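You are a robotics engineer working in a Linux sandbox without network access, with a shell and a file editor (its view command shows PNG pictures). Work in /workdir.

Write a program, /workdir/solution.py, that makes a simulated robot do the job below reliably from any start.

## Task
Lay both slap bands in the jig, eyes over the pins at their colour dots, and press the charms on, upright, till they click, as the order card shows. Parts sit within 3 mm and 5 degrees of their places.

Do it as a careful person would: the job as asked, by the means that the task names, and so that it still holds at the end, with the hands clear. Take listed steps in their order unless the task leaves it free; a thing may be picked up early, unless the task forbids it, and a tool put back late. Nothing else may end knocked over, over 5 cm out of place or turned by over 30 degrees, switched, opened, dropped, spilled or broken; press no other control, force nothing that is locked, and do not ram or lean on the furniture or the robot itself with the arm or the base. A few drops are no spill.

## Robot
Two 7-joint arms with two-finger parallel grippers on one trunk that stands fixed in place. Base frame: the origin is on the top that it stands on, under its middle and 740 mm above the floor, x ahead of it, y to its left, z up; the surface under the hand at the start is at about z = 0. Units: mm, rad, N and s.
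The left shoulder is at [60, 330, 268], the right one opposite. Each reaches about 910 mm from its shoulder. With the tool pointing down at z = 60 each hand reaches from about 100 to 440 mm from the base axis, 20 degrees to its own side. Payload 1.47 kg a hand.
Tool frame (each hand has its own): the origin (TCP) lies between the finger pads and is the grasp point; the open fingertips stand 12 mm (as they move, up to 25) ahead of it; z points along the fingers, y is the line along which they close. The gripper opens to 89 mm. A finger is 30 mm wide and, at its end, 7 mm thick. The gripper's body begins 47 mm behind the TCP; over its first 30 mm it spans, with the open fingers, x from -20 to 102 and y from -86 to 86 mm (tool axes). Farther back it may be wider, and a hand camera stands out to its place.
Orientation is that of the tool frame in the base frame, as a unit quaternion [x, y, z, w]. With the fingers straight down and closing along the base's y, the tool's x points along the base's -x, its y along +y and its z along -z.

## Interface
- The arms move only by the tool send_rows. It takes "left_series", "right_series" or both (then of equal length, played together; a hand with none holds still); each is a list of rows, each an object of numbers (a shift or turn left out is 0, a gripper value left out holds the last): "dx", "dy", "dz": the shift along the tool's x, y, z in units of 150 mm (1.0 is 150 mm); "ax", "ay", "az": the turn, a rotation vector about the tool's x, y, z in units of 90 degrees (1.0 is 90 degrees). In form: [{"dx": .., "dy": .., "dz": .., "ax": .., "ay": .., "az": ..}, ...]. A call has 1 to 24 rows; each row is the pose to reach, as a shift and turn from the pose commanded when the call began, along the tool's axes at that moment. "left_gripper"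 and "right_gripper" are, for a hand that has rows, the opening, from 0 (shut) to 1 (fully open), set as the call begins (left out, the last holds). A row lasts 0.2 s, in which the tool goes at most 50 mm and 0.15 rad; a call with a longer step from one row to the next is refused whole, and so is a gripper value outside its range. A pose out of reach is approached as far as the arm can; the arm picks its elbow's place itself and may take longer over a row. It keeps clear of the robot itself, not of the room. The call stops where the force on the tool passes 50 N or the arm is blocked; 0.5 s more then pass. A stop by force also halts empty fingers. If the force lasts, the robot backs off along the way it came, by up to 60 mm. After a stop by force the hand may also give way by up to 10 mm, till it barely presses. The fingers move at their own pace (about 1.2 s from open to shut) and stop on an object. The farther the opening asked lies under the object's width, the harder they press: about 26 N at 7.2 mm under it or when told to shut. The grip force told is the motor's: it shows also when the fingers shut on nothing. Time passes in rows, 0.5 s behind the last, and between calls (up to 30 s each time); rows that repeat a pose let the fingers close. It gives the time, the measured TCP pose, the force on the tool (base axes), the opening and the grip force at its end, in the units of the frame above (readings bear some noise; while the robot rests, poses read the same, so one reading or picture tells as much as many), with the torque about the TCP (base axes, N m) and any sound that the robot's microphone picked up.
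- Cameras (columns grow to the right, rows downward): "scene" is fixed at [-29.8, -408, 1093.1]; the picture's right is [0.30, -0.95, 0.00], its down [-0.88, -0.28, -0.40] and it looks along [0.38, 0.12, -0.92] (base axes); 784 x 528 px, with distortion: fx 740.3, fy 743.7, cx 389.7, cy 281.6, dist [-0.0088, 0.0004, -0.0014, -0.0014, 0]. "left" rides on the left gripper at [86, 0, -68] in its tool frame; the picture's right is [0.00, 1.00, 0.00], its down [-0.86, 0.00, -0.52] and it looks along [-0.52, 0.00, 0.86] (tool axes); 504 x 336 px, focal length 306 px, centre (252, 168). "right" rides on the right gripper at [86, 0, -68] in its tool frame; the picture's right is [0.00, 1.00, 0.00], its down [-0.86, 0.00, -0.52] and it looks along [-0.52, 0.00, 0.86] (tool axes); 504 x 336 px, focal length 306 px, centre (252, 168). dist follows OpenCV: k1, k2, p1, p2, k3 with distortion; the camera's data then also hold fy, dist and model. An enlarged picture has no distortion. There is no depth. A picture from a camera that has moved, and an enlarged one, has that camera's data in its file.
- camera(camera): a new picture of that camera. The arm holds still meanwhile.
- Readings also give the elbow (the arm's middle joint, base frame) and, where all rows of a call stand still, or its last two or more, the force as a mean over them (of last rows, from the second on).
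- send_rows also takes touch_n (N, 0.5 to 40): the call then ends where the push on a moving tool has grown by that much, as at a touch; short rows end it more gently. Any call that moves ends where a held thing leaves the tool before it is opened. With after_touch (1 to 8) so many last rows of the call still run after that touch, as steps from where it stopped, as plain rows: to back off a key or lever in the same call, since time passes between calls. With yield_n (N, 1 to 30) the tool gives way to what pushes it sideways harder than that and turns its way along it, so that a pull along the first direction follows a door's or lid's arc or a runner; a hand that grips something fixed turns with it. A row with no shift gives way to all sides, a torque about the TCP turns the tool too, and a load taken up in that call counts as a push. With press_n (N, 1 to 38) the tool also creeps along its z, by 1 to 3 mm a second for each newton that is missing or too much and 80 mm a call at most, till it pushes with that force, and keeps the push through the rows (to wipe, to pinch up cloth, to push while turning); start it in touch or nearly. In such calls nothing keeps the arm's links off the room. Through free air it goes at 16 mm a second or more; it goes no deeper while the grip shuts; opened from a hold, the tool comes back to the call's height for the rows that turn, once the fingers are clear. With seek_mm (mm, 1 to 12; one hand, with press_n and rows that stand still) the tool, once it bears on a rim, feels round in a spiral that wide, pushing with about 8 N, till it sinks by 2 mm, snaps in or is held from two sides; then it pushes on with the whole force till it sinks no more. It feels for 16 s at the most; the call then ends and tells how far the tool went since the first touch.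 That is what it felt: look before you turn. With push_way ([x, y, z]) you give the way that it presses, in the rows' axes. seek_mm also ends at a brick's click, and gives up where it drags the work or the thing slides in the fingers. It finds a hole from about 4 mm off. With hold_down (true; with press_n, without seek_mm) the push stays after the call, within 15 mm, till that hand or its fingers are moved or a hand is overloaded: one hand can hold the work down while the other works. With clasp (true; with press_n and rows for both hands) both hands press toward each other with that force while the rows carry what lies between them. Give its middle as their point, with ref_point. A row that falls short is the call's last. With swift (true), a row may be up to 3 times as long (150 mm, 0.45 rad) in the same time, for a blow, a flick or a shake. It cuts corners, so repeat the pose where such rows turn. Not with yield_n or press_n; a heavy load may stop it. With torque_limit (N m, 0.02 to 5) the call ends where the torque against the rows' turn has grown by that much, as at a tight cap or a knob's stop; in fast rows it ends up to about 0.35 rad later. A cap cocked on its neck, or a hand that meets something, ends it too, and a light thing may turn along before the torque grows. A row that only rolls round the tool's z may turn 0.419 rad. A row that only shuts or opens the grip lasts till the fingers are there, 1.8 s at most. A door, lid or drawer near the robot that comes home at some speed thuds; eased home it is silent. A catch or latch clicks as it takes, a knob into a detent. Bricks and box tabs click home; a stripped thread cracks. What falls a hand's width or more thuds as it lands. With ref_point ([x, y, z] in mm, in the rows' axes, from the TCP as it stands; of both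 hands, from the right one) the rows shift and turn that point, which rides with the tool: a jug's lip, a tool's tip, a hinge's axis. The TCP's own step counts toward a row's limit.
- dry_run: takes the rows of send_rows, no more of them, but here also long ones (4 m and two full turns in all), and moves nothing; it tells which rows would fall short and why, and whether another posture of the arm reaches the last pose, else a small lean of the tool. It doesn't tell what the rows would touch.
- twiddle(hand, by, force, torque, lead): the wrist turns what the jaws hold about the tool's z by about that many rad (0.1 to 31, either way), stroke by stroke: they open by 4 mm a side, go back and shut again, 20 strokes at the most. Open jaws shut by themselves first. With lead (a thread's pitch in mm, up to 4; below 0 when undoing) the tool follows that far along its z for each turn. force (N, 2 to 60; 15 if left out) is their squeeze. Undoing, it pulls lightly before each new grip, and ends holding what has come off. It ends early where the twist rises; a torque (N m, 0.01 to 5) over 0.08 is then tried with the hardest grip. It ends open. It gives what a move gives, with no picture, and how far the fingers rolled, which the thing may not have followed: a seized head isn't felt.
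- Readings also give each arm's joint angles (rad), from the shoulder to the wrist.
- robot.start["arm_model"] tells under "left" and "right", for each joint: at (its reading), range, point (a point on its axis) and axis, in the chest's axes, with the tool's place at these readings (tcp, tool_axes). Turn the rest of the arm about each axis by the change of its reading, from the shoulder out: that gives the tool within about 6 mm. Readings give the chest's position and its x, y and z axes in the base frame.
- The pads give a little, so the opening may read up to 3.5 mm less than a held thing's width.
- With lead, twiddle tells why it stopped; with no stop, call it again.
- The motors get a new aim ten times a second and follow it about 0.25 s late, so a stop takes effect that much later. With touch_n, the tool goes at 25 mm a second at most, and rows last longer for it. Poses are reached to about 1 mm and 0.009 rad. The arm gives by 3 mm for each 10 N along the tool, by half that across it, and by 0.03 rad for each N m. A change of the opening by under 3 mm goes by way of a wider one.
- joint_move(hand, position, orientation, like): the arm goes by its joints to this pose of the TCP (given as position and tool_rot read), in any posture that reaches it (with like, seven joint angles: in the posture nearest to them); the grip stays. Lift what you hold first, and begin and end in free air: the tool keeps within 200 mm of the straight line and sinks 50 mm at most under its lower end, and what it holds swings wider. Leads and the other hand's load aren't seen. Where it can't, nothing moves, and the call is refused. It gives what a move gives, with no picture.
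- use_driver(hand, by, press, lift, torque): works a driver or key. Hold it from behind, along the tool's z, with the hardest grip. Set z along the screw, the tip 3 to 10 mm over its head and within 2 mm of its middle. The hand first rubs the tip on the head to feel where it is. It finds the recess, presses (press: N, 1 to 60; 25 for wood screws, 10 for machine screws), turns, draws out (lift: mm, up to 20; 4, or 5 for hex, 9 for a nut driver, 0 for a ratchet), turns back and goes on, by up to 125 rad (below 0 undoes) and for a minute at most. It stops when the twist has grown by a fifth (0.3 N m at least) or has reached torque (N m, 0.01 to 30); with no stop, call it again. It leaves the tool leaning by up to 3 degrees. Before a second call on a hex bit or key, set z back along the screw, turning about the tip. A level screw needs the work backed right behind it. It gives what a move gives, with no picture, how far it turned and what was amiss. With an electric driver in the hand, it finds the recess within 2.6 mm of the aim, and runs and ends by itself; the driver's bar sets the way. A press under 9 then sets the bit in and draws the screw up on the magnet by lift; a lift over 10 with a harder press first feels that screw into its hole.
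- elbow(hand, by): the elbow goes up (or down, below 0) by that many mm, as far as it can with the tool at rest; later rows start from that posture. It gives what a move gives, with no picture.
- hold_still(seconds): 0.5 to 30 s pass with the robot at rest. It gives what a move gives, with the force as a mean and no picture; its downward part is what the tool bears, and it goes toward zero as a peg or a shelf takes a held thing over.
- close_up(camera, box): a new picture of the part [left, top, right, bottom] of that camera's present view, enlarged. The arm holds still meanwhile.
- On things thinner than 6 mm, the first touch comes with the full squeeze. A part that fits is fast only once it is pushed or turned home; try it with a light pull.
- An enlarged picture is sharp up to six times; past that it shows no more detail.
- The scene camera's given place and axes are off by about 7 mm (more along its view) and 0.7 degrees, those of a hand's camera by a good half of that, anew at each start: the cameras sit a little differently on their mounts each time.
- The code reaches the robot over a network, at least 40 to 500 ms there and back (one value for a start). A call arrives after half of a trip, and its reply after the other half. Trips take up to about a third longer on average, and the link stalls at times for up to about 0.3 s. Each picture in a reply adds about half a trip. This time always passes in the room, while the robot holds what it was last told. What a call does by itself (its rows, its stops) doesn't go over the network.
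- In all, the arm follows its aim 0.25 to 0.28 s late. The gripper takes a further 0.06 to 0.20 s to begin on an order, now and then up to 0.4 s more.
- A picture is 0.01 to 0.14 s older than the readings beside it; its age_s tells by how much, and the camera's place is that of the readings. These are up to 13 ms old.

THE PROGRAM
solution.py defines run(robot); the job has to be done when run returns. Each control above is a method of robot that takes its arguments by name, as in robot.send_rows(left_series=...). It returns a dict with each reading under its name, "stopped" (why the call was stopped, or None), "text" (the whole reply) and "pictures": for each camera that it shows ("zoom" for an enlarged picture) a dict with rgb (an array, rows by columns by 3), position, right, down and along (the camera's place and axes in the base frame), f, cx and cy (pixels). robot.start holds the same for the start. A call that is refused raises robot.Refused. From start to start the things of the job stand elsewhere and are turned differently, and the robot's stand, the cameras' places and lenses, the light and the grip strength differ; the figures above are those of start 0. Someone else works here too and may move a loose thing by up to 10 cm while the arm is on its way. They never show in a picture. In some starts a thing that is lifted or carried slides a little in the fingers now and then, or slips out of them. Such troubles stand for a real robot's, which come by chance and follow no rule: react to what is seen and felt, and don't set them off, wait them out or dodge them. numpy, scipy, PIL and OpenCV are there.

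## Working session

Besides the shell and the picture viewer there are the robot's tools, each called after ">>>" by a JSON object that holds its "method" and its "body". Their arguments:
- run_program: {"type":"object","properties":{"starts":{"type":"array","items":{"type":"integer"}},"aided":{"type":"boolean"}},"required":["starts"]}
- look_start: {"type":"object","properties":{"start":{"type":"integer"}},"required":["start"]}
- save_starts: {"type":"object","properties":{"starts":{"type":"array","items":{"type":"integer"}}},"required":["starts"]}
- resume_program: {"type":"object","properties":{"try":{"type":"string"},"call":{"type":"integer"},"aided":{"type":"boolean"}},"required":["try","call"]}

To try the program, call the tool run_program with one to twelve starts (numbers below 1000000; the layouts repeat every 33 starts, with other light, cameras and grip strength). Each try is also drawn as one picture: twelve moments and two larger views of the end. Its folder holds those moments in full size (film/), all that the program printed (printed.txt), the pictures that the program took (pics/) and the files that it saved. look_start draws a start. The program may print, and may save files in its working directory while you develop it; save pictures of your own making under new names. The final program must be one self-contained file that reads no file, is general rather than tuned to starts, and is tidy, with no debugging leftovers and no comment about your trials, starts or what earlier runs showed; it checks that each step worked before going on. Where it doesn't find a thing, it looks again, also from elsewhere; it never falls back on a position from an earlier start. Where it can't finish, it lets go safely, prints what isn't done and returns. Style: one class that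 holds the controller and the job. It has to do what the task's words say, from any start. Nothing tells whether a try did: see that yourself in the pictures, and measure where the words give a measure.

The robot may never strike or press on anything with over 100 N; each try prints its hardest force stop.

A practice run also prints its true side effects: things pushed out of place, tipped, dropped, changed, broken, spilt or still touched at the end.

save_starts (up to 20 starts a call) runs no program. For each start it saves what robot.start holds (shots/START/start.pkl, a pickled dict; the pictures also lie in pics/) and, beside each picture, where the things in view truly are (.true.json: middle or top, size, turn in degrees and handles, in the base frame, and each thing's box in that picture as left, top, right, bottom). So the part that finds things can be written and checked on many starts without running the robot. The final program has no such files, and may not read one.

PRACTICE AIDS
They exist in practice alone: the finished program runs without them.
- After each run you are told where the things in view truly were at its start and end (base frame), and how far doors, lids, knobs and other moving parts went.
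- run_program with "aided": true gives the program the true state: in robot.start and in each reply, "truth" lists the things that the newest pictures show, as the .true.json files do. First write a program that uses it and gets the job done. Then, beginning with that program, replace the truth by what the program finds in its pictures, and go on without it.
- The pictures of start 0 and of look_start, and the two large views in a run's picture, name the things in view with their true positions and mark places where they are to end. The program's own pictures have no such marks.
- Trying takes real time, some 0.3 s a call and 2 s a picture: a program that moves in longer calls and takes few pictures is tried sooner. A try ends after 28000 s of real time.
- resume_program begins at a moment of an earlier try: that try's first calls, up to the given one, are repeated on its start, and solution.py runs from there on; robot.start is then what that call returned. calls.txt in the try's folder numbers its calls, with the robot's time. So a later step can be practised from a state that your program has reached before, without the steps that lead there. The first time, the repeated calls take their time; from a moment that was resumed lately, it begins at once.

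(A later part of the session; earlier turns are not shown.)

```bash
cd /workdir; cat src/f_ctrl.py
```

```text
# ---------------------------------------------------------------- the robot and the job

OPEN, CHARM_OPENING, BAND_OPENING = 89.0, 32.0, 36.0
CARRY, HOVER, AIRY, HIGH = 82.0, 100.0, 220.0, 340.0
NEAR, FAR, ROLL = 212.0, 700.0, rad(165)
FLIP = rad(140)
WRIST = lattice((-75, 0, 60, 110), (-55, 0, 55), (-110, -160, -210))
PUSHES = (18.0, 26.0, 34.0)
ATTEMPTS = 6


@lru_cache(maxsize=None)
def hand_corners(opening):
    """Points on the outside of the hand and its camera, in tool axes."""
    wide = 42 + opening / 2
    return np.vstack([finger_corners(opening, 1), finger_corners(opening, -1),
                      lattice((-20, 20), np.linspace(-wide, wide, 5), (-47, -77)),
                      lattice((60, 102), (-45, 0, 45), (-47, -77))])


def underfoot(pose, obstacles, margin=1.5):
    """How many of the obstacle points (x, y, top) the fingertips would meet in taking a charm."""
    along, across = np.abs((obstacles[:, :2] - pose[:2, 3]) @ pose[:2, :2]).T
    return int(((along < 15 + margin) & (across > CHARM_WIDTH / 2 - margin) & (across < CHARM_OPENING / 2 + 7 + margin)
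                & (obstacles[:, 2] > pose[2, 3] - tip_reach(CHARM_OPENING) - 1.5)).sum())


def disc_points(place, top, radii=(5, 10)):
    return np.vstack([ring(place[0], place[1], top, radius, np.arange(0, 360, 15)) for radius in radii])


class Bracelets:
    """Drives both arms through the job. A step that fails raises RuntimeError and is taken up anew.

    An arm works in one of three postures: 0 is the plain one; in 1 and -1 the wrist is flipped
    outward, one way round or the other, so that the hand reaches close to the arm's own stand.
    """

    def __init__(self, robot):
        self.robot, self.now = robot, robot.start
        self.base = {hand: np.array(robot.start['arm_model'][hand]['point'][0][:2]) for hand in SIDE}
        self.seat = {hand: np.eye(4) for hand in SIDE}
        self.mount = {hand: inv(self.pose(hand)) @ make_view(robot.start['pictures'][hand], np.eye(4)).told
                      for hand in SIDE}
        self.aim = {hand: self.pose(hand) for hand in SIDE}
        self.posture, self.barred = dict.fromkeys(SIDE, 0), []
        self.hand, self.held, self.clicked = 'left', None, False
        self.jig, self.jig_known = None, False
        self.card = self.table = self.room = None
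        self.table_colour, self.calibrated = {}, set()
        self.lanes = [Thing(y=y, colour=None, band=None, laid=False, done=False, failures=0) for y in LANES]
        self.slots, self.designs, self.charms, self.views, self.leads = [], [], [], [], []
        self.spots, self.surveys, self.reviewed = np.empty((0, 3)), 0, False

    # ------------------------------------------------------------ what an arm can do

    def pose(self, hand=None):
        hand = hand or self.hand
        return frame(self.now[hand + '_position'], Rotation.from_quat(self.now[hand + '_tool_rot']).as_rotvec())

    def opening(self, hand=None):
        return self.now[(hand or self.hand) + '_width']

    def spoke(self, hand, pose):
        """The way from an arm's stand to its wrist."""
        return pose[:2, 3] - 247 * pose[:2, 2] - self.base[hand]

    def bearing(self, hand, pose):
        return np.arctan2(*self.spoke(hand, pose)[::-1])

    def roll(self, hand, pose, posture=0):
        """The tool's yaw against the arm's direction, outward positive, within the wrist's one full turn."""
        yaw = np.arctan2(pose[0, 1], -pose[1, 1])
        return wrap(SIDE[hand] * (yaw - self.bearing(hand, pose)) - posture * FLIP) + posture * FLIP

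    def posture_for(self, hand, *poses):
        nearest = min(poses, key=lambda pose: norm(self.spoke(hand, pose)))
        return 0 if norm(self.spoke(hand, nearest)) > NEAR else 1 if self.roll(hand, nearest) > 0 else -1

    def slack(self, hand, pose, posture):
        """About how many mm this pose lies inside what the arm reaches."""
        radius, roll = norm(self.spoke(hand, pose)), self.roll(hand, pose, posture)
        limits = [norm(self.spoke(other, pose)) - 185 for other in SIDE if other != hand]
        limits.append(60 * (ROLL - abs(roll - posture * FLIP)))
        if posture:
            return min(*limits, radius - np.clip(109 + 40 * abs(wrap(roll)), 129, 182), 420 - radius, 440 - pose[0, 3])
        return min(*limits, radius - NEAR, FAR - radius)

    def free(self, poses, opening, load=None):
        """Whether the hand and its load keep off the card and the robot's stands in all these poses."""
        corners = hand_corners(round(opening)) if load is None else np.vstack([hand_corners(round(opening)), load])
        points = np.vstack([carry(pose, corners) for pose in poses])
        stands = [(base, 62) for base in self.base.values()] + [((0, 0), 42)]
        if any(((norm(points[:, :2] - place, axis=1) < radius) & (points[:, 2] < 330)).any() for place, radius in stands):
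            return False
        if self.card is None:
            return True
        points = np.vstack([points] + [carry(pose, WRIST) for pose in poses])
        local = carry(inv(self.card), points)
        beside = (local[:, 0] < CARD_FACE[0, 0] - 10) | (local[:, 0] > CARD_FACE[-1, 0] + 10)
        return bool((beside | (local[:, 2] > 10) | (points[:, 2] > carry(self.card, CARD_FACE)[:, 2].max() + 20)).all())

    def within(self, hand, pose, opening, posture=0, load=None):
        """Whether this hand should be able to come down to the pose, and has not failed to."""
        return (self.slack(hand, pose, posture) > 0
                and not any(who == hand and apart(pose, bad) < 10 and abs(wrap(heading(pose) - heading(bad))) < 0.3
                            for who, bad in self.barred)
                and self.free([raised(pose, by) for by in (0, 35, 70)], opening, load))

    # ------------------------------------------------------------ moving

    def line(self, hand, start, goal, step=45.0, posture=None):
        """Poses from start to goal, a row apart; they bend round the arm's stand and slow down at the end.

        The tool turns the short way or, given a posture, the way that the wrist can.
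        """
        turns = [SIDE[hand] * self.roll(hand, pose, posture or 0) + self.bearing(hand, pose) for pose in (start, goal)]
        yaw = wrap(turns[1] - turns[0]) if posture is None else turns[1] - turns[0]
        lean = turn_between(level((0, 0, 0), yaw) @ start, goal)
        places = np.linspace(start[:3, 3], goal[:3, 3], 60)
        spokes = places[:, :2] - self.base[hand]
        radii = norm(spokes, axis=1)
        places[:, :2] += spokes * np.maximum(min(radii[0], radii[-1], 300) / radii - 1, 0)[:, None]
        run = np.r_[0, np.cumsum(norm(np.diff(places, axis=0), axis=1) + 1e-9)]
        count = max(1, np.ceil(run[-1] / step), np.ceil((abs(yaw) + norm(lean)) / 0.145))
        poses = []
        for share in np.r_[np.arange(1, count), count - 0.35, count] / count:
            pose = level((0, 0, 0), yaw * share) @ start @ frame(turn=lean * share)
            pose[:3, 3] = [np.interp(share * run[-1], run, column) for column in places.T]
            poses.append(pose)
        return poses

    def routes(self, goal, opening):
        """Ways up, across and to the goal that keep the working hand and its load off the room."""
        def moved(pose, x=None, z=0.0):
            return frame((0 if x is None else x - pose[0, 3], 0, max(0.0, z - pose[2, 3]))) @ pose

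        start = self.aim[self.hand]
        load = carry(self.held.grasp, self.held.points) if self.held else None
        if apart(start, goal) < 6 and norm(turn_between(start, goal)) < 0.1:
            yield self.line(self.hand, start, goal, 30.0)
        for z in (CARRY, HIGH):
            first, last = moved(start, z=z), moved(goal, z=z)
            for vias in ([], [moved(first, 340)], [moved(last, 340)], [moved(first, 340), moved(last, 340)]):
                stops = [start, first, *vias, last, goal]
                legs = [self.line(self.hand, a, b, posture=self.posture[self.hand]) if np.abs(a - b).max() > 1e-6 else []
                        for a, b in zip(stops, stops[1:])]
                if self.free(sum(legs[1:], [goal]), opening, load):
                    yield sum(legs, []) or [goal]

    @staticmethod
    def rows(origin, poses):
        rows, last = [], np.zeros(3)
        for pose in poses:
            turn = turn_between(origin, pose)
            lap = 2 * np.pi * turn / max(norm(turn), 1e-9)
            last = min((turn, turn - lap, turn + lap), key=lambda other: norm(other - last))
            step = np.r_[carry(inv(origin), pose[:3, 3]) / 150, last / (np.pi / 2)]
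            rows.append(dict(zip(('dx', 'dy', 'dz', 'ax', 'ay', 'az'), map(float, step))))
        return rows

    def reachable(self, poses):
        """Asks the robot whether the working hand could follow these poses from where it is."""
        few = poses[::-1][::len(poses) // 24 + 1][::-1]
        try:
            reply = self.robot.dry_run(**{self.hand + '_series': self.rows(self.aim[self.hand], few)})
        except self.robot.Refused:
            return False
        return 'short' not in reply['text']

    def play(self, paths, opening=None, **options):
        """Sends each hand along its poses and minds what is heard and felt. Returns whether they ran to the end."""
        count = max(map(len, paths.values()))
        paths = {hand: [self.aim[hand]] + poses + poses[-1:] * (count - len(poses)) for hand, poses in paths.items()}
        for first in range(0, count, 20):
            call = {hand + '_series': self.rows(poses[first], poses[first + 1:first + 21]) for hand, poses in paths.items()}
            if opening is not None:
                call.update({hand + '_gripper': opening / OPEN for hand in paths})
            self.now = self.robot.send_rows(**call, **options)
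            heard = self.now['text'].partition('heard')[2].partition('\n')[0]
            if 'snap' in heard or 'pop' in heard:
                self.clicked = heard.rfind('snap') > heard.rfind('pop')
            if self.now['stopped']:
                break
        for hand, poses in paths.items():
            self.follow(hand, poses[-1], unsure=self.now['stopped'] or 'press_n' in options)
        self.mind_load()
        return not self.now['stopped'] and all(norm(self.pose(hand)[:3, 3] - poses[-1][:3, 3]) < 12 for hand, poses in paths.items())

    def mind_load(self):
        if self.held and ('left the tool' in (self.now['stopped'] or '') or self.opening() < self.held.width - 5):
            self.held = None
            self.leads.append(self.pose())
            raise RuntimeError('the thing slipped out of the fingers')

    def follow(self, hand, goal, unsure):
        """Updates the pose about which the hand's landings scatter; short moves average the scatter out."""
        miss = carry(inv(goal), self.pose(hand)[:3, 3])
        share = 1.0 if unsure or norm(miss) > 3 else min(1.0, 0.4 + norm(goal[:3, 3] - self.aim[hand][:3, 3]) / 200)
        self.aim[hand] = goal @ frame(share * miss, share * turn_between(goal, self.pose(hand)))

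    def move(self, goal, step=45.0, **options):
        return self.play({self.hand: self.line(self.hand, self.aim[self.hand], goal, step)}, **options)

    def rise(self, height, step=45.0):
        if self.aim[self.hand][2, 3] < height - 3:
            self.move(raised(self.aim[self.hand], height - self.aim[self.hand][2, 3]), step)

    def grip(self, opening):
        self.play({self.hand: [self.aim[self.hand]]}, opening)

    def settle(self, goal, points, tolerance):
        """Corrects the hand till these points of it (tool axes) stand over their places at the goal."""
        for _ in range(3):
            if norm((carry(self.aim[self.hand], points) - carry(goal, points))[:, :2], axis=1).max() > tolerance:
                self.move(goal)

    def drifted(self):
        """Whether the working arm's elbow and wrist have wandered far from their posture."""
        joints = self.now[self.hand + '_joint angles']
        return abs(joints[2]) > 1.1 or abs(joints[4] - np.pi * self.posture[self.hand]) > 1.0

    def take_posture(self, posture, goal):
        """Sets the joints anew, in free air on the arm's own side, with the wrist turned as for the goal."""
        hand, side = self.hand, SIDE[self.hand]
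        place = np.r_[self.base[hand] + (237, side * 166), AIRY]
        ahead, roll = self.bearing(hand, frame(place)), self.roll(hand, goal, posture)
        there = tool(place, ahead + side * self.roll(hand, self.pose()))
        if not self.try_routes(there):
            self.rise(AIRY)
        like = [0.6 * posture - side * ahead, -0.3, -0.5 * posture, 2.4, 2.95 * posture, 0.9 - 1.8 * abs(posture), roll - 2.9 * posture]
        turn = Rotation.from_matrix(tool(place, ahead + side * roll)[:3, :3])
        for _ in range(10):
            with suppress(self.robot.Refused):
                self.now = self.robot.joint_move(hand=hand, position=place.tolist(), orientation=turn.as_quat().tolist(),
                                                 like=[float(angle) for angle in like])
                break
        wrist = self.now[hand + '_joint angles'][4]
        self.aim[hand], self.posture[hand] = self.pose(), int(np.sign(wrist)) * (abs(wrist) > np.pi / 2)
        self.mind_load()
        if self.now['stopped']:
            raise RuntimeError(f"the change of posture ended early: {self.now['stopped']}")

    def try_routes(self, goal, opening=None, onward=None):
        """Goes to the goal by the first route that the arm agrees to, along with a further pose behind it."""
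        further = [] if onward is None else self.line(self.hand, goal, onward)
        for poses in islice(self.routes(goal, opening or self.opening()), 3):
            if self.reachable(poses + further):
                if not self.play({self.hand: poses}, opening):
                    raise RuntimeError(f"the move ended early: {self.now['stopped'] or 'out of reach'}")
                return True
        return False

    def go(self, goal, opening=None, onward=None, posture=None):
        """Brings the working hand to the goal, by way of a new posture if need be. Returns whether it could."""
        fresh = posture is not None and (posture != self.posture[self.hand] or self.drifted())
        if not fresh and self.try_routes(goal, opening, onward):
            return True
        self.take_posture(self.posture_for(self.hand, goal) if posture is None else posture, goal)
        return self.try_routes(goal, opening, onward)

    def travel(self, goal, opening=None, onward=None, posture=None):
        if not self.go(goal, opening, onward, posture):
            self.barred.append((self.hand, goal))
            raise RuntimeError('no way to the next pose')

    def park(self, hand):
        goal = tool(np.r_[self.base[hand] + (50, SIDE[hand] * 390), 300], SIDE[hand] * rad(60))
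        if apart(self.pose(hand), goal) > 20:
            self.hand = hand
            if not self.go(goal, posture=0):
                raise RuntimeError(f'the {hand} hand could not be parked')

    def use(self, hand):
        """Parks the other hand and makes this the working one."""
        self.park(next(other for other in SIDE if other != hand))
        self.hand = hand

    # ------------------------------------------------------------ looking

    def look(self, point=None, zoom=1.0, hand=None):
        """A picture of a hand's camera, enlarged about a point, with the fingers left out."""
        hand = hand or self.hand
        box = np.r_[0, 0, PICTURE]
        if point is not None:
            whole = self.robot.start['pictures'][hand]
            seen = carry(inv(self.pose(hand) @ self.mount[hand] @ self.seat[hand]), point)
            half = PICTURE / 2 / zoom
            middle = np.clip(seen[:2] / max(seen[2], 1) * whole['f'] + (whole['cx'], whole['cy']), half, PICTURE - half)
            box = np.round(np.r_[middle - half, middle + half])
        reply = self.robot.close_up(camera=hand, box=[int(edge) for edge in box])
        view = make_view(reply['pictures']['zoom'], self.seat[hand])
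        view.hand, view.tool = hand, view.told @ inv(self.mount[hand])
        for side in (1, -1):
            hide(view, carry(view.tool, finger_corners(self.opening(hand), side)), 1.0 if hand in self.calibrated else 5.0)
        return view

    def camera_at(self, hand, place, yaw, pitch):
        pose = tool((0, 0, 0), yaw, pitch)
        return frame(place - carry(pose, self.mount[hand][:3, 3])) @ pose

    def aimed(self, hand, point, distance, yaw, pitch=0.0):
        """The tool pose that shows a point at this distance, above the fingers in the picture."""
        way = carry(tool((0, 0, 0), yaw, pitch), (-np.sin(rad(24)), 0, np.cos(rad(24))))
        return self.camera_at(hand, point - distance * way, yaw, pitch)

    def look_down_on(self, point, distance, yaw=0.0, period=rad(30), pitch=rad(15)):
        """Takes a picture of a point from above, if it can with this pitch and this yaw plus any number of periods."""
        stations = []
        for hand, turn, lean in product(SIDE, rad(np.arange(0, 360, 30)), rad([0, -15, -30])):
            goal = self.aimed(hand, point, distance, yaw + turn, pitch + lean)
            if self.within(hand, goal, OPEN):
                effort = 0.2 * abs(self.roll(hand, goal) - self.roll(hand, self.pose(hand))) + 0.8 * (hand != self.hand)
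                stations.append((effort + 2 * abs(wrap(turn, period)) + 2 * abs(lean), hand, goal))
        for _, hand, goal in sorted(stations, key=lambda station: station[0])[:5]:
            self.use(hand)
            if self.go(goal, OPEN, posture=0):
                return self.look()
        raise RuntimeError('no camera can be brought there')
```

```bash
cd /workdir; cat src/g_find.py
```

```text
    # ------------------------------------------------------------ finding

    def survey(self, for_charms=False):
        """Looks over the whole table with both cameras, each time from somewhat other places."""
        x, shift = ((385, 0), (430, 90), (330, 45), (470, 140))[self.surveys % 4]
        self.surveys += 1
        self.views = []
        for hand in sorted(SIDE, key=lambda hand: hand != self.hand):
            self.hand = hand
            if self.posture[hand] or self.drifted():
                self.take_posture(0, self.pose())
            self.rise(HIGH)
        if for_charms:
            self.charms, self.spots = [], np.empty((0, 3))
        for y in (660 + shift / 3, 400 + shift, 140 + shift, 140)[:4 if shift else 3]:
            goals = {hand: self.camera_at(hand, (x, side * y, 440), -side * np.pi / 2, rad(24)) for hand, side in SIDE.items()}
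            for _ in range(2):
                if self.play({hand: self.line(hand, self.aim[hand], goal, posture=0) for hand, goal in goals.items()}, OPEN):
                    break
            for hand in SIDE:
                self.views.append(self.look(hand=hand))
                if for_charms:
                    self.scan(self.views[-1])
        if self.table_colour:
            self.map_table()

    def map_table(self):
        """Maps the table's extent and how far each place on it is from anything that lies there."""
        bare = mosaic(self.views, [bare_table(view, self.table_colour[view.hand]) for view in self.views], 0.0) > 0.5
        labels, _ = ndimage.label(ndimage.binary_opening(bare, iterations=3))
        sizes = np.bincount(labels.ravel())
        sizes[0] = 0
        ours = np.isin(labels, [label for label in np.nonzero(sizes > 1000)[0]
                                if norm(MAP[labels == label] - self.jig[:2, 3], axis=1).min() < 250])
        if ours.any():
            self.table = cv2.fillConvexPoly(np.zeros(ours.shape, np.uint8), cv2.convexHull(cv2.findNonZero(ours.astype(np.uint8))), 1)
            self.room = ndimage.distance_transform_edt(ours) * MAP_STEP

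    def note_jig(self, pose):
        self.jig, self.jig_known = level((*pose[:2, 3], JIG_TOP), heading(pose)), True

    def find_jig(self):
        for lane in self.lanes:
            lane.done = False
        for _ in range(3):
            self.survey()
            found = locate_jig(self.views)
            if found and found.score > 0.45:
                guess = level((*found.pose[:2, 3], JIG_TOP), heading(found.pose))
                view = self.look_down_on(guess[:3, 3], 400)
                found = fit([view], JIG, guess, (9, 9, 5, .4, .4, 3), (10, 7, 4, 3, 2))
                if found.score > 0.45 and found.seen[1:3].all():
                    for lane, dot in zip(self.lanes, DOTS):
                        lane.colour = colour_at([view], carry(found.pose, ring(*dot, 2.0)))
                    self.note_jig(found.pose)
                    return
        raise RuntimeError('the jig was not found')

    def calibrate(self, hand):
        """Finds how this hand's camera truly sits, from views of the jig all round."""
        self.use(hand)
        views, ahead = [], self.bearing(hand, self.jig)
        rounds = ((-125, 0), (-60, 22), (0, 0), (60, -10), (125, 20)), ((95, 0), (30, 15), (-30, -10), (-95, 15))
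        for stations in rounds:
            for roll, pitch in stations:
                goal = self.aimed(hand, self.jig[:3, 3], 310, ahead + rad(roll), rad(pitch))
                if self.within(hand, goal, OPEN) and self.go(goal, OPEN, posture=0):
                    views.append(self.look())
            if len(views) >= 4:
                break
        found = fit(views, JIG, self.jig, (10, 10, .7, .05, .05, 3), (10, 8, 6, 4, 3, 2, 1.5, 1), calibrate=True)
        if len(views) < 2 or found.score < 0.5:
            self.jig_known = False
            raise RuntimeError('the jig was not where it had been seen')
        self.seat[hand] = found.seat
        self.note_jig(found.pose)
        self.table_colour[hand] = colour_at(views, carry(self.jig, ring(0, 0, -JIG_TOP, 1) * (190, 130, 1)))
        self.calibrated.add(hand)
        for view in self.views:
            view.eye = view.told @ self.seat[view.hand]

    def read_card(self):
        """Finds the card and takes from it the sign for each stud."""
        middle = card_guess(self.views, [lane.colour for lane in self.lanes])
        for aside, back in ((0, 350), (70, 380), (-70, 380), (0, 420), (140, 330), (-140, 330)):
            place = np.r_[middle + (-back, aside), 380]
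            for hand in sorted(SIDE, key=lambda h: abs(norm(place[:2] - self.base[h]) - 350)):
                goal = self.camera_at(hand, place, np.pi - np.arctan2(aside, back), -rad(31))
                self.use(hand)
                if abs(self.roll(hand, goal)) < rad(172) and self.go(goal, OPEN, posture=0):
                    if self.read_discs():
                        return
                    break
        raise RuntimeError('the order card could not be read')

    def read_discs(self):
        view = self.look()
        found = locate_card(view, [lane.colour for lane in self.lanes])
        if found is None:
            return False
        self.card, rows = found
        designs, slots = [], []
        for lane, row in zip(self.lanes, rows):
            for x, place in zip(STUDS_X, row):
                disc = self.card @ frame(place)
                design = read_design(self.look(disc[:3, 3], 5.0), disc)
                if design is None:
                    return False
                known = [d for d in designs if overlap(d.mask, design.mask) > 0.82 and same_colours(d.contrast, design.contrast)]
                designs += [] if known else [design]
                slots.append(Thing(lane=lane, x=x, design=(known or [design])[0], charm=None, done=False, failures=0))
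        self.designs, self.slots = designs, slots
        return True

    def find_band(self, lane):
        """Looks for a lane's band: where something was lost, where the last survey showed it, then anew."""
        for attempt in range(3):
            if attempt:
                self.survey()
            for view in self.views:
                hide(view, carry(self.card, CARD_FACE), 8)
            guesses, self.leads = self.leads + band_guesses(self.views, lane.colour)[:2], []
            for guess in guesses:
                for distance in (320, 360):
                    view = self.look_down_on(np.r_[guess[:2, 3], JIG_TOP], distance, heading(guess) + np.pi / 2, np.pi)
                    hide(view, carry(self.card, CARD_FACE), 8)
                    band = locate_band(view, lane.colour)
                    if band is not None:
                        return band
                    guess = next(iter(band_guesses([view], lane.colour)), None)
                    if guess is None:
                        break
        raise RuntimeError('a band was not found')

    def fit_band(self, views, lane, guess, spread, reaches=(5, 3, 2, 1, 0.7), model=BAND):
        """Fits a lane's band, leaving out the charms that are on it."""
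        views = [Thing(**{**vars(view), 'clear': view.clear.copy()}) for view in views]
        for view, slot in product(views, self.slots):
            if slot.charm and slot.lane is lane:
                hide(view, carry(guess @ frame((slot.x, 0, CHARM_THICK)), CHARM_BODY), 1.0)
        return fit(views, Thing(**vars(model), colour=lane.colour), guess, spread, reaches)

    def follow_jig(self, view):
        """Updates the jig's pose, for it slides under small pushes."""
        for reaches in ((3, 2, 1, 0.7), (12, 8, 5, 3, 2, 1, 0.7)):
            found = fit([view], JIG, self.jig, (reaches[0], reaches[0], .3, .1, .1, reaches[0] / 3), reaches)
            if found.score > 0.55:
                self.note_jig(found.pose)
                return
        self.jig_known = False
        raise RuntimeError('the jig is no longer where it was seen')

    def laid_band(self, view, lane):
        """Fits a band that is thought to lie flat in its lane."""
        return self.fit_band([view], lane, self.lane_pose(lane), (2, 2, .2, .1, .1, 1), (4, 2.5, 1.5, 1, 0.7), LAID_BAND)

    def search(self, place):
        """Looks for charms round a place where one was lost."""
        self.scan(self.look_down_on(np.r_[place[:2], CHARM_THICK], 340), place)

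    def scan(self, view, near=None):
        """Enlarges each spot of this view that may be a charm and notes the charms of the order."""
        hide(view, carry(self.card, CARD_FACE), 8)
        places, strengths = spots(view, CHARM_WIDTH, CHARM_THICK)
        wanted = (on_map(self.table, places) > 0.5) & (strengths > (0.05 if self.surveys < 3 else 0.035))
        for base in self.base.values():
            wanted &= norm(places[:, :2] - base, axis=1) > 80
        if near is not None:
            wanted &= norm(places[:, :2] - near[:2], axis=1) < 170
        self.spots = np.vstack([self.spots, places[wanted & (strengths > 0.075)]])
        taken = [self.slot_pose(slot)[:3, 3] for slot in self.slots if slot.charm]
        for index in np.nonzero(wanted)[0]:
            pixel, distance = project(view, places[index])
            known = [project(view, place)[0] for place in taken + [charm.pose[:3, 3] for charm in self.charms]]
            if not wanted[index] or any(norm(pixel - other) < 14 * view.f / distance for other in known):
                continue
            zoom = self.look(places[index], min(6.0, distance / 60), view.hand)
            whole = [visible(zoom, project(zoom, ring(*place, 16))[0]).all() for place in places]
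            wanted &= ~np.array(whole)
            for charm in recognise(zoom, self.designs, distance):
                charm.pose[:3, 3] = ground(zoom, charm.pixel, size_up(zoom, charm).pose[2, 3].clip(10, 33))
                if all(norm(charm.pose[:2, 3] - place[:2]) > 12 for place in taken + [c.pose[:3, 3] for c in self.charms]):
                    charm.clutter = self.clutter(zoom, charm.pose)
                    self.charms.append(charm)

    def clutter(self, view, pose):
        """Points round a charm where the view shows something else than the bare table."""
        points = lattice(*[np.arange(-36, 37, 2.0)] * 2, [0]) + (*pose[:2, 3], BOARD_TOP / 2)
        others = Thing(**{**vars(view), 'clear': view.clear.copy()})
        hide(others, carry(pose, CHARM_BODY), 2.5)
        pixels, _ = project(view, points)
        covered = ndimage.binary_opening(~bare_table(view, self.table_colour[view.hand]) & (others.clear > 0.5), iterations=2)
        return points[sample(covered.astype(np.float32), pixels) > 0.5] + (0, 0, BOARD_TOP / 2)

    def measure_charm(self, design, point):
        """The charm of this design near a point under the hand, or None."""
        view = self.look(point, 3.0)
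        taken = [project(view, self.slot_pose(slot)[:3, 3])[0] for slot in self.slots if slot.charm]
        pixel, distance = project(view, point)
        found = [charm for charm in recognise(view, self.designs, distance) if charm.design is design
                 and all(norm(charm.pixel - other) > 8 * view.f / distance for other in taken)]
        if not found:
            return None
        charm = size_up(view, min(found, key=lambda c: norm(c.pixel - pixel)))
        charm.pose = laid_flat(view, charm.pose, CHARM_LEVELS)
        charm.clutter = self.clutter(view, charm.pose)
        return charm

    def lane_pose(self, lane):
        return self.jig @ frame((0, lane.y, BAND_THICK))

    def slot_pose(self, slot):
        return self.lane_pose(slot.lane) @ frame((slot.x, 0, CHARM_THICK))
```

```bash
cd /workdir; cat src/h_job.py
```

```text
    # ------------------------------------------------------------ taking and leaving things

    def plans(self, hand, grasp, release, opening, cost, **more):
        """Yields the plan to carry a thing between these tool poses, if the hand can do so."""
        posture = self.posture_for(hand, grasp, release)
        if all(self.within(hand, pose, opening, posture) for pose in (grasp, release)):
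            tight = max(0.0, 1 - min(self.slack(hand, pose, posture) for pose in (grasp, release)) / 15)
            yield Thing(hand=hand, grasp=grasp, release=release, opening=opening, posture=posture,
                        cost=cost + tight + 0.8 * abs(posture), **more)

    def choose(self, plans):
        def cost(plan):
            rolls = [self.roll(plan.hand, pose, plan.posture) for pose in (self.pose(plan.hand), plan.grasp, plan.release)]
            return plan.cost + 0.2 * np.abs(np.diff(rolls)).sum() + 0.6 * (plan.hand != self.hand)

        return min(plans, key=cost, default=None)

    def hover(self, plan, height=HOVER):
        self.use(plan.hand)
        self.travel(raised(plan.grasp, height - plan.grasp[2, 3]), plan.opening, plan.grasp, plan.posture)

    def take(self, thing, points, grasp, opening, width):
        """Comes down on a thing and shuts the fingers on it."""
        self.move(raised(grasp, 14), 30, opening=opening)
        self.settle(raised(grasp, 14), [(0, 0, 0)], 1.2)
        for _ in range(2):
            if self.move(grasp, 3, touch_n=5.0) and abs(self.pose()[2, 3] - grasp[2, 3]) < 1.0 or self.now['stopped']:
                break
        if self.pose()[2, 3] - grasp[2, 3] > 2.2:
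            self.barred.append((self.hand, grasp))
            self.leads.append(thing)
            raise RuntimeError('the fingers came down on something')
        self.grip(width - 8)
        if abs(self.opening() - width + 0.5) > 3:
            self.grip(opening)
            self.leads.append(thing)
            raise RuntimeError('the thing is not in the fingers')
        self.held = Thing(grasp=inv(self.pose()) @ thing, points=points, width=width, opening=opening)
        self.held.grasp[1, 3] = 0

    def let_go(self):
        opening, self.held = self.held.opening, None
        self.grip(opening)
        self.move(raised(self.aim[self.hand], 20), 10)

    def free_places(self, held, hand, near):
        """Tool poses that set a held thing down on bare table, those near this point first."""
        places = MAP[::13, ::13].reshape(-1, 2)
        places = places[on_map(self.room, places) > 38]
        others = np.reshape([charm.pose[:2, 3] for charm in self.charms], (-1, 2))
        load = carry(held.grasp, held.points)
        height = max(load[:, 2].max(), tip_reach(held.width)) + 0.5
        for place in places[np.argsort(norm(places - near[:2], axis=1))]:
            if (norm(others - place, axis=1) > 50).all() and (np.abs(carry(inv(self.jig), (*place, 0))[:2]) > (175, 110)).any():
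                for roll in rad([0, 60, -60, 120, -120]):
                    pose = tool((*place, height), self.bearing(hand, frame((*place, 0))) + roll)
                    if self.within(hand, pose, held.opening, 0, load) and on_map(self.room, carry(pose, load)).min() > 10:
                        yield pose

    def set_down(self, release):
        """Puts the held thing on the table and returns where it was left."""
        self.travel(raised(release, 22), onward=release)
        self.move(raised(release, -0.5), 3, touch_n=3.0)
        if self.pose()[2, 3] - release[2, 3] > 6:
            self.room = np.minimum(self.room, norm(MAP - release[:2, 3], axis=2))
            raise RuntimeError('the place was not free')
        left = self.pose() @ self.held.grasp
        self.let_go()
        return level((*left[:2, 3], 0), heading(left))

    def recover(self):
        """Leaves the working hand empty and off the work after a step has failed."""
        for attempt in range(5):
            try:
                if self.held and attempt < 3:
                    self.leads.append(self.set_down(next(self.free_places(self.held, self.hand, self.pose()[:3, 3]))))
                elif self.held:
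                    self.leads.append(self.pose())
                    self.move(raised(self.pose(), 20 - self.pose()[2, 3]), 3, touch_n=3.0)
                    self.let_go()
                self.rise(HOVER)
                return
            except Exception as trouble:
                print('While recovering:', repr(trouble))

    # ------------------------------------------------------------ bands

    @staticmethod
    def band_hold(band, x, yaw):
        """The tool pose, in a band's frame, that takes it by its edges; the fingertips pass it where they can."""
        backed = abs(abs(x) - RIDGE_X) < 22 or min(abs(band[2, 3] - BAND_THICK - floor) for floor in (0, JIG_TOP)) < 1.5
        return tool((x, 0, tip_reach(BAND_WIDTH) - BAND_THICK - (0.9 if backed else 2.3)), yaw)

    def band_plans(self, band, lane):
        for hand, x, yaw in product(SIDE, (0, -20, 20, -44, 44, -70, 70, -94, 84), (0, np.pi)):
            hold = self.band_hold(band, x, yaw)
            cost = abs(x) / 50 + 0.3 * (x * np.cos(yaw) > 0) + 0.8 * (abs(abs(x) - RIDGE_X) < 22)
            yield from self.plans(hand, band @ hold, self.lane_pose(lane) @ hold, BAND_OPENING, cost, x=x, yaw=yaw)

    def lay_band(self, lane):
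        """Finds a lane's band, takes it by its edges and lays it."""
        band, lane.band = self.find_band(lane) if lane.band is None else lane.band, None
        band = level(band[:3, 3], heading(band)) if abs(band[2, 0]) < rad(2) and tilt(band) < LEANING else band
        plan = self.choose(self.band_plans(band, lane))
        if plan is None:
            raise RuntimeError('no hand reaches both the band and its lane')
        self.hover(plan, 120)
        view = self.look()
        found = self.fit_band([view], lane, band, (2, 2, 1.5, .5, .5, 1))
        if found.score < 0.5 or apart(found.pose, band) > 5:
            self.leads.append(band)
            raise RuntimeError('the band is no longer where it was seen')
        band = laid_flat(view, found.pose, BAND_LEVELS)
        self.take(band, BAND_BODY, band @ self.band_hold(band, plan.x, plan.yaw), BAND_OPENING, BAND_WIDTH)
        if not any(self.seat_band(lane, feel) for feel in (False, False, True, True)):
            raise RuntimeError('the band did not go down over its pin')
        lane.laid = True
        self.let_go()

    def seat_band(self, lane, feel):
        """Measures the held band and the jig, then lowers the eye over the pin. Returns whether it went down."""
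        above = raised(self.lane_pose(lane), 70) @ inv(self.held.grasp)
        inward, ahead = -lane.y * self.jig[:3, 1], (50 + self.held.grasp[0, 3]) * above[:3, 0]
        stations = [frame(shift) @ above for shift in (inward + ahead, ahead, inward)]
        self.travel(next((pose for pose in stations if self.slack(self.hand, pose, self.posture[self.hand]) > 5), above))
        view = self.look()
        guess = view.tool @ self.held.grasp
        fits = [self.fit_band([view], lane, guess @ frame((slid, 0, 0)), (3, 1.5, 1, .4, 2, 2)) for slid in (0, -6, 6, -12, 12)]
        band = max(fits, key=lambda result: result.score - apart(result.pose, guess) / 100)
        if band.score < 0.5:
            raise RuntimeError('the band is not seen in the hand')
        self.held.grasp = inv(view.tool) @ band.pose
        hide(view, carry(band.pose, BAND_BODY), 1.5)
        self.follow_jig(view)
        seated = self.lane_pose(lane) @ inv(self.held.grasp)
        lowest = JIG_TOP + tip_reach(BAND_WIDTH)
        seated = raised(seated, max(0.0, lowest - seated[2, 3]))
        self.travel(raised(seated, 11), onward=seated)
        self.settle(raised(seated, 11), carry(self.held.grasp, [(EYE_X, 0, 0), (GUIDES[0, 0], 0, 0)]), 0.45)
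        self.move(raised(seated, -0.5), 1.5, touch_n=3.0)
        if feel and self.pose()[2, 3] - seated[2, 3] > 2.2:
            self.play({self.hand: [self.aim[self.hand]] * 2}, press_n=4.0, seek_mm=3.0)
        return self.pose()[2, 3] - seated[2, 3] < 2.2

    def check_band(self, lane):
        """Looks from both sides whether a band lies right; where it does not, notes how it lies."""
        views, right, ends = [], True, np.array([(EYE_X, 0, 0), (GUIDES[0, 0], 0, 0)])
        for side in (1, -1):
            views.append(self.look_down_on(self.lane_pose(lane)[:3, 3], 220, heading(self.jig) + side * np.pi / 2, 2 * np.pi, 0.0))
            self.follow_jig(views[-1])
            found = self.laid_band(views[-1], lane)
            misses = carry(inv(self.lane_pose(lane)) @ found.pose, ends) - ends
            right &= found.score > 0.45 and shows_ends(found) and np.abs(misses[:, :2]).max() < 2.0
        lane.laid = lane.done = right
        if not right:
            found = self.fit_band(views, lane, self.lane_pose(lane), (4, 4, 3, 2, 2, 2), (7, 5, 3, 2, 1, 0.7))
            if found.score > 0.6 and shows_ends(found):
                lane.band = found.pose
            else:
                self.leads.append(self.lane_pose(lane))

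    # ------------------------------------------------------------ bringing charms

    def jig_points(self, near):
        """Points (x, y, top) of the jig and of all that stands on it round a place, but for a stud right there."""
        points = [lattice(np.linspace(-140, 140, 71), np.linspace(-75, 75, 31), [0])]
        points += [guide + lattice((-4, 0, 4), (-3.5, 3.5), [4]) for guide in GUIDES]
        for lane in self.lanes:
            points += [lattice(np.arange(-114, 115, 4), lane.y + np.array([-12, 0, 12]), [BAND_THICK])]
            points += [disc_points((EYE_X, lane.y), 8.0, [2.5])]
        for slot in self.slots:
            if apart(self.slot_pose(slot), near) > 8:
                top, radii = (BAND_THICK + CHARM_THICK, (5, 10)) if slot.charm else (BAND_THICK + 5, [3])
                points.append(disc_points((slot.x, slot.lane.y), top, radii))
        points = carry(self.jig, np.vstack(points))
        return points[norm(points[:, :2] - near[:2, 3], axis=1) < 45]

    def obstacles(self, charm):
        gaps = norm(self.spots[:, :2] - charm.pose[:2, 3], axis=1)
        others = [disc_points(place, BOARD_TOP + CHARM_THICK) for place in self.spots[(gaps > 20) & (gaps < 60)]]
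        return np.vstack([charm.clutter, self.jig_points(charm.pose)] + others)

    @staticmethod
    def charm_grasp(charm, yaw, offset=0.0):
        """The tool pose that takes a charm at this pose with this yaw, the charm this far off the pads' middle."""
        middle = carry(charm, (0, 0, -CHARM_THICK / 2))
        tips = middle[2] - 2.0 if tilt(charm) < LEANING else max(middle[2] - 2.0, BOARD_TOP + 1.5)
        return tool((*middle[:2], tips + tip_reach(CHARM_WIDTH)), yaw) @ frame((-offset, 0, 0))

    def holds(self, slot):
        """The ways in which a hand could hold a charm that sits on this stud; across the band is best."""
        seat, holds = self.slot_pose(slot), []
        obstacles = self.jig_points(seat)
        for turn, offset in product(rad(np.arange(0, 360, 15)), (0, 6, -6)):
            pose = self.charm_grasp(seat, heading(seat) + turn, offset)
            if not underfoot(pose, obstacles):
                cost = 0.6 * abs(np.sin(turn)) + abs(offset) / 8
                holds += [plan for hand in SIDE
                          for plan in self.plans(hand, pose, pose, CHARM_OPENING, cost, slot=slot, offset=offset)]
        return holds

    def charm_plans(self, charm, holds):
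        """Ways to take a flat charm so that it comes upright into one of these holds."""
        obstacles = self.obstacles(charm)
        for hold, fold in product(holds, range(charm.design.folds * (tilt(charm.pose) < LEANING))):
            turn = heading(hold.release) - heading(self.jig) + 2 * np.pi * fold / charm.design.folds
            grasp = self.charm_grasp(charm.pose, heading(charm.pose) + turn, hold.offset)
            if not underfoot(grasp, obstacles):
                yield from self.plans(hold.hand, grasp, hold.release, CHARM_OPENING, hold.cost, slot=hold.slot)

    def relay_plans(self, charm, holds):
        """Ways to bring a charm to a free place on the table from which it can go into one of these holds."""
        obstacles, best = self.obstacles(charm), sorted(holds, key=lambda hold: hold.cost)[:6]
        if tilt(charm.pose) > LEANING:
            yaws = np.arctan2(charm.pose[1, 2], charm.pose[0, 2]) + rad([0, 180, 10, 190, -10, 170])
        else:
            yaws = rad(np.arange(0, 360, 15))
        near = np.array([320.0, 0.3 * self.base[best[0].hand][1]])
        for hand in SIDE:
            grasps = [plan for (index, yaw), offset in product(enumerate(yaws), (0, 7, -7))
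                      for pose in [self.charm_grasp(charm.pose, yaw, offset)]
                      for cost in [underfoot(pose, obstacles) + abs(offset) / 10 + 0.01 * index]
                      for plan in self.plans(hand, pose, pose, CHARM_OPENING, cost)]
            for plan in sorted(grasps, key=lambda plan: plan.cost)[:3]:
                held = Thing(grasp=inv(plan.grasp) @ charm.pose, points=CHARM_BODY, width=CHARM_WIDTH, opening=CHARM_OPENING)
                for release in islice(self.free_places(held, hand, near), 150):
                    after = self.charm_at(charm.design, release @ held.grasp)
                    relays = list(self.plans(hand, plan.grasp, release, CHARM_OPENING, plan.cost, slot=None))
                    if relays and any(self.charm_plans(after, best)):
                        yield from relays
                        break

    @staticmethod
    def charm_at(design, pose):
        return Thing(design=design, pose=level((*pose[:2, 3], CHARM_THICK), heading(pose)), clutter=np.empty((0, 3)))

    def plan_charm(self, charm, slots):
        holds = [hold for slot in slots for hold in self.holds(slot)]
        plan = holds and (self.choose(self.charm_plans(charm, holds)) or self.choose(self.relay_plans(charm, holds)))
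        if not plan:
            raise RuntimeError('no hand can take this charm to its stud')
        return plan

    def forget(self, charm):
        self.charms = [other for other in self.charms if other is not charm]
        self.spots = self.spots[norm(self.spots[:, :2] - charm.pose[:2, 3], axis=1) > 20]

    def bring_charm(self, charm, slots):
        """Sets a charm on one of these studs, by way of a free place if need be."""
        looks = 0
        for _ in range(10):
            plan = self.plan_charm(charm, slots)
            there = plan.hand == self.hand and plan.posture == self.posture[self.hand] and apart(self.pose(), plan.grasp) < 30
            if looks and there and norm(turn_between(self.pose(), plan.grasp)) < 0.6:
                self.forget(charm)
                self.take(charm.pose, CHARM_BODY, plan.grasp, CHARM_OPENING, CHARM_WIDTH)
                if plan.slot:
                    self.seat_charm(charm, plan)
                    return
                charm, looks = self.charm_at(charm.design, self.set_down(plan.release)), 0
                self.charms.append(charm)
                continue
            self.hover(plan)
            if looks < 2:
                self.forget(charm)
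                expected, charm, looks = charm.pose, self.measure_charm(charm.design, charm.pose[:3, 3]), looks + 1
                if charm is None:
                    self.leads.append(expected)
                    raise RuntimeError('a charm is no longer where it was seen')
                for slot in self.slots:
                    if slot.design is charm.design and not slot.charm and apart(self.slot_pose(slot), charm.pose) < 2.5:
                        slot.charm, self.clicked = charm, False
                        return
                self.charms.append(charm)
        raise RuntimeError('the charm could not be brought into a good grasp')

    # ------------------------------------------------------------ putting charms on

    def find_stud(self, slot, held=None):
        """The pose in which this stud's charm is to end, from a picture of its band under the hand."""
        view = self.look()
        if held is not None:
            hide(view, carry(held, CHARM_BODY))
        found = self.laid_band(view, slot.lane)
        seat = level(carry(found.pose, (slot.x, 0, CHARM_THICK)), heading(found.pose))
        if found.score < 0.45 or apart(seat, self.slot_pose(slot)) > 4:
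            slot.lane.done = False
            raise RuntimeError('the band is not seen in its place')
        self.note_jig(frame(0.5 * (seat - self.slot_pose(slot))[:3, 3]) @ self.jig)
        return seat

    @staticmethod
    def askew(design, pose, seat):
        return wrap(heading(pose) - heading(seat), 2 * np.pi / design.folds)

    def measure_held(self, charm):
        """Measures how the charm sits in the fingers; if it has slid, its height and lean are left free."""
        guess = self.pose() @ self.held.grasp
        view = self.look(guess[:3, 3], 4.0)
        found = fit([view], charm.model, guess, (1.5, 1.5, .1, .5, .5, 4), (2.0, 1.2, 0.7, 0.5, 0.4))
        if found.score < 0.7 or apart(found.pose, guess) > 1.8:
            found = max((fit([view], charm.model, frame(view.tool[:3, :3] @ slid) @ guess, (3, 3, 3, 8, 8, 8), (2.5, 1.5, 1, 0.6, 0.4))
                         for slid in lattice((-4, 0, 4), [0], (0, 3))), key=lambda result: result.score)
        if likeness(view, found.pose @ charm.printed, charm.design) < 0.75 or tilt(found.pose) > LEANING:
            raise RuntimeError('the charm has shifted in the fingers')
        self.held.grasp = inv(view.tool) @ found.pose
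        return found.pose

    def seat_charm(self, charm, plan):
        """Lowers the held charm onto its stud, upright, and lets go of it."""
        seated, self.clicked = plan.release, False
        for _ in range(3):
            self.travel(raised(seated, 48), onward=seated)
            held = self.measure_held(charm)
            seat = self.find_stud(plan.slot, held)
            charm.pose = level(seat[:3, 3], heading(held) - self.askew(charm.design, held, seat))
            seated = charm.pose @ inv(self.held.grasp)
            self.move(raised(seated, 8), 15)
            self.settle(raised(seated, 8), [self.held.grasp[:3, 3]], 0.5)
            self.move(raised(seated, -0.5), 1.2, touch_n=4.0)
            if not self.clicked and self.pose()[2, 3] - seated[2, 3] > 2.5:
                self.play({self.hand: [self.aim[self.hand]] * 2}, press_n=6.0, seek_mm=3.0)
            if self.clicked or self.pose()[2, 3] - seated[2, 3] < 2.5:
                plan.slot.charm = charm
                self.let_go()
                return
        raise RuntimeError('the charm did not go down over its stud')

    def inspect(self, slot):
        """Measures the charm on this stud and returns by how much it stands askew."""
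        charm, seat = slot.charm, self.find_stud(slot)
        view = self.look(seat[:3, 3], 4.0)
        fits = [fit([view], charm.model, level(seat[:3, 3], heading(charm.pose) + turn), (2, 2, .3, .5, .5, 8), (2.5, 1.5, 1, 0.6, 0.4))
                for turn in rad([0, 12, -12, 24, -24, 36, -36])]
        score, pose = max(((likeness(view, found.pose @ charm.printed, charm.design), found.pose) for found in fits),
                          key=lambda entry: entry[0])
        if score < 0.75 or apart(pose, seat) > 3:
            slot.charm = None
            self.leads.append(seat)
            raise RuntimeError('the charm is not seen on its stud')
        charm.pose = level((*pose[:2, 3], seat[2, 3]), heading(pose))
        return 0.0 if charm.design.round else self.askew(charm.design, pose, seat)

    def twist(self, charm, hold, by):
        """Turns a charm on its stud."""
        start, end = (self.charm_grasp(charm.pose, heading(hold.grasp) + side * by / 2, hold.offset) for side in (-1, 1))
        self.take(charm.pose, CHARM_BODY, start, CHARM_OPENING, CHARM_WIDTH)
        self.move(end @ inv(start) @ self.aim[self.hand], torque_limit=0.3)
        charm.pose = level(charm.pose[:3, 3], heading(charm.pose) + by)
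        self.let_go()

    def press(self, charm, hold, force):
        """Presses a charm down with the shut fingertips."""
        touching = tool(charm.pose[:3, 3] + (0, 0, tip_reach(0)), heading(hold.grasp)) @ frame((-0.4 * hold.offset, 0, 0))
        self.move(raised(touching, 12), 15, opening=0.0)
        self.move(raised(touching, 3), 5)
        self.move(raised(touching, -force / 2.2), 1.5, touch_n=force)
        self.move(raised(self.aim[self.hand], 12), 6)

    def fasten(self, slot):
        """Sees to it that the charm on this stud stands upright and has clicked."""
        pushes = list(PUSHES)
        for _ in range(8):
            hold = self.choose(self.holds(slot))
            if hold is None:
                raise RuntimeError('no hand reaches the charm on its stud')
            self.hover(hold, hold.grasp[2, 3] + 48)
            askew = self.inspect(slot)
            if abs(askew) > rad(3.5 if self.clicked else 2.0):
                self.twist(slot.charm, hold, -np.clip(askew, -rad(24), rad(24)))
            elif self.clicked:
                slot.done = True
                return
            elif pushes:
                self.press(slot.charm, hold, pushes.pop(0))
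            else:
                break
        raise RuntimeError('the charm did not click' if not self.clicked else 'the charm would not stand upright')

    def next_charm(self, slots):
        """Deals with a charm that the order still needs: first one astray on the jig, then those for cramped studs."""
        def room(slot):
            return min(NEAR, *(norm(self.spoke(hand, self.slot_pose(slot))) for hand in SIDE))

        def rank(charm):
            astray = (np.abs(carry(inv(self.jig), charm.pose[:3, 3])[:2]) < (140, 75)).all()
            return (not astray, min(room(slot) for slot in slots if slot.design is charm.design),
                    norm(self.spoke(self.hand, charm.pose)) > FAR, apart(charm.pose, self.jig))

        charm = min((c for c in self.charms if any(slot.design is c.design for slot in slots)), key=rank, default=None)
        if charm is None:
            self.survey(for_charms=True)
            for slot in slots:
                slot.failures += 2 * all(other.design is not slot.design for other in self.charms)
            return
        slots = [slot for slot in slots if slot.design is charm.design]
        for slot in slots:
            slot.failures += 1
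        self.bring_charm(charm, [slot for slot in slots if room(slot) == min(map(room, slots))])
        for slot in slots:
            slot.failures = 0

    # ------------------------------------------------------------ the whole job

    def step(self):
        """Does the next thing that is missing. Returns False when nothing is left that can be done."""
        lanes = [lane for lane in self.lanes if not lane.done and (lane.laid or lane.failures < ATTEMPTS)]
        slots = [slot for slot in self.slots if slot.lane.done and not slot.done and slot.failures < ATTEMPTS]
        loose = [slot for slot in slots if slot.charm]
        if not self.jig_known:
            self.find_jig()
        elif not self.slots:
            self.read_card()
        elif len(self.calibrated) < 2:
            self.calibrate(min(set(SIDE) - self.calibrated, key=lambda hand: hand != self.hand))
        elif self.table is None:
            self.map_table()
        elif lanes:
            lanes[0].failures += not lanes[0].laid
            (self.check_band if lanes[0].laid else self.lay_band)(lanes[0])
        elif loose:
            loose[0].failures += 2
            self.fasten(loose[0])
        elif slots and self.leads:
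            self.search(self.leads.pop()[:3, 3])
        elif slots:
            self.next_charm(slots)
        elif not self.reviewed:
            self.reviewed = True
            for lane in self.lanes:
                lane.done = False
        else:
            return False
        return True

    def run(self):
        setbacks = record = 0
        while setbacks < 12:
            try:
                if not self.step():
                    break
            except Exception as trouble:
                print('Setback:', trouble)
                setbacks += 1
                self.recover()
            progress = sum(part.done for part in self.lanes + self.slots)
            if progress > record:
                setbacks, record = 0, progress
        for hand in SIDE:
            try:
                self.park(hand)
            except Exception as trouble:
                print('While parking:', trouble)
        missing = [] if self.slots else ['reading the order card']
        missing += [f'band {index + 1}' for index, lane in enumerate(self.lanes) if not lane.done]
        missing += [f'charm {index % 7 + 1} of band {index // 7 + 1}' for index, slot in enumerate(self.slots) if not slot.done]
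        print('Not done: ' + ', '.join(missing) if missing else 'Both bands are laid and all charms are on.')


def run(robot):
    Bracelets(robot).run()
```

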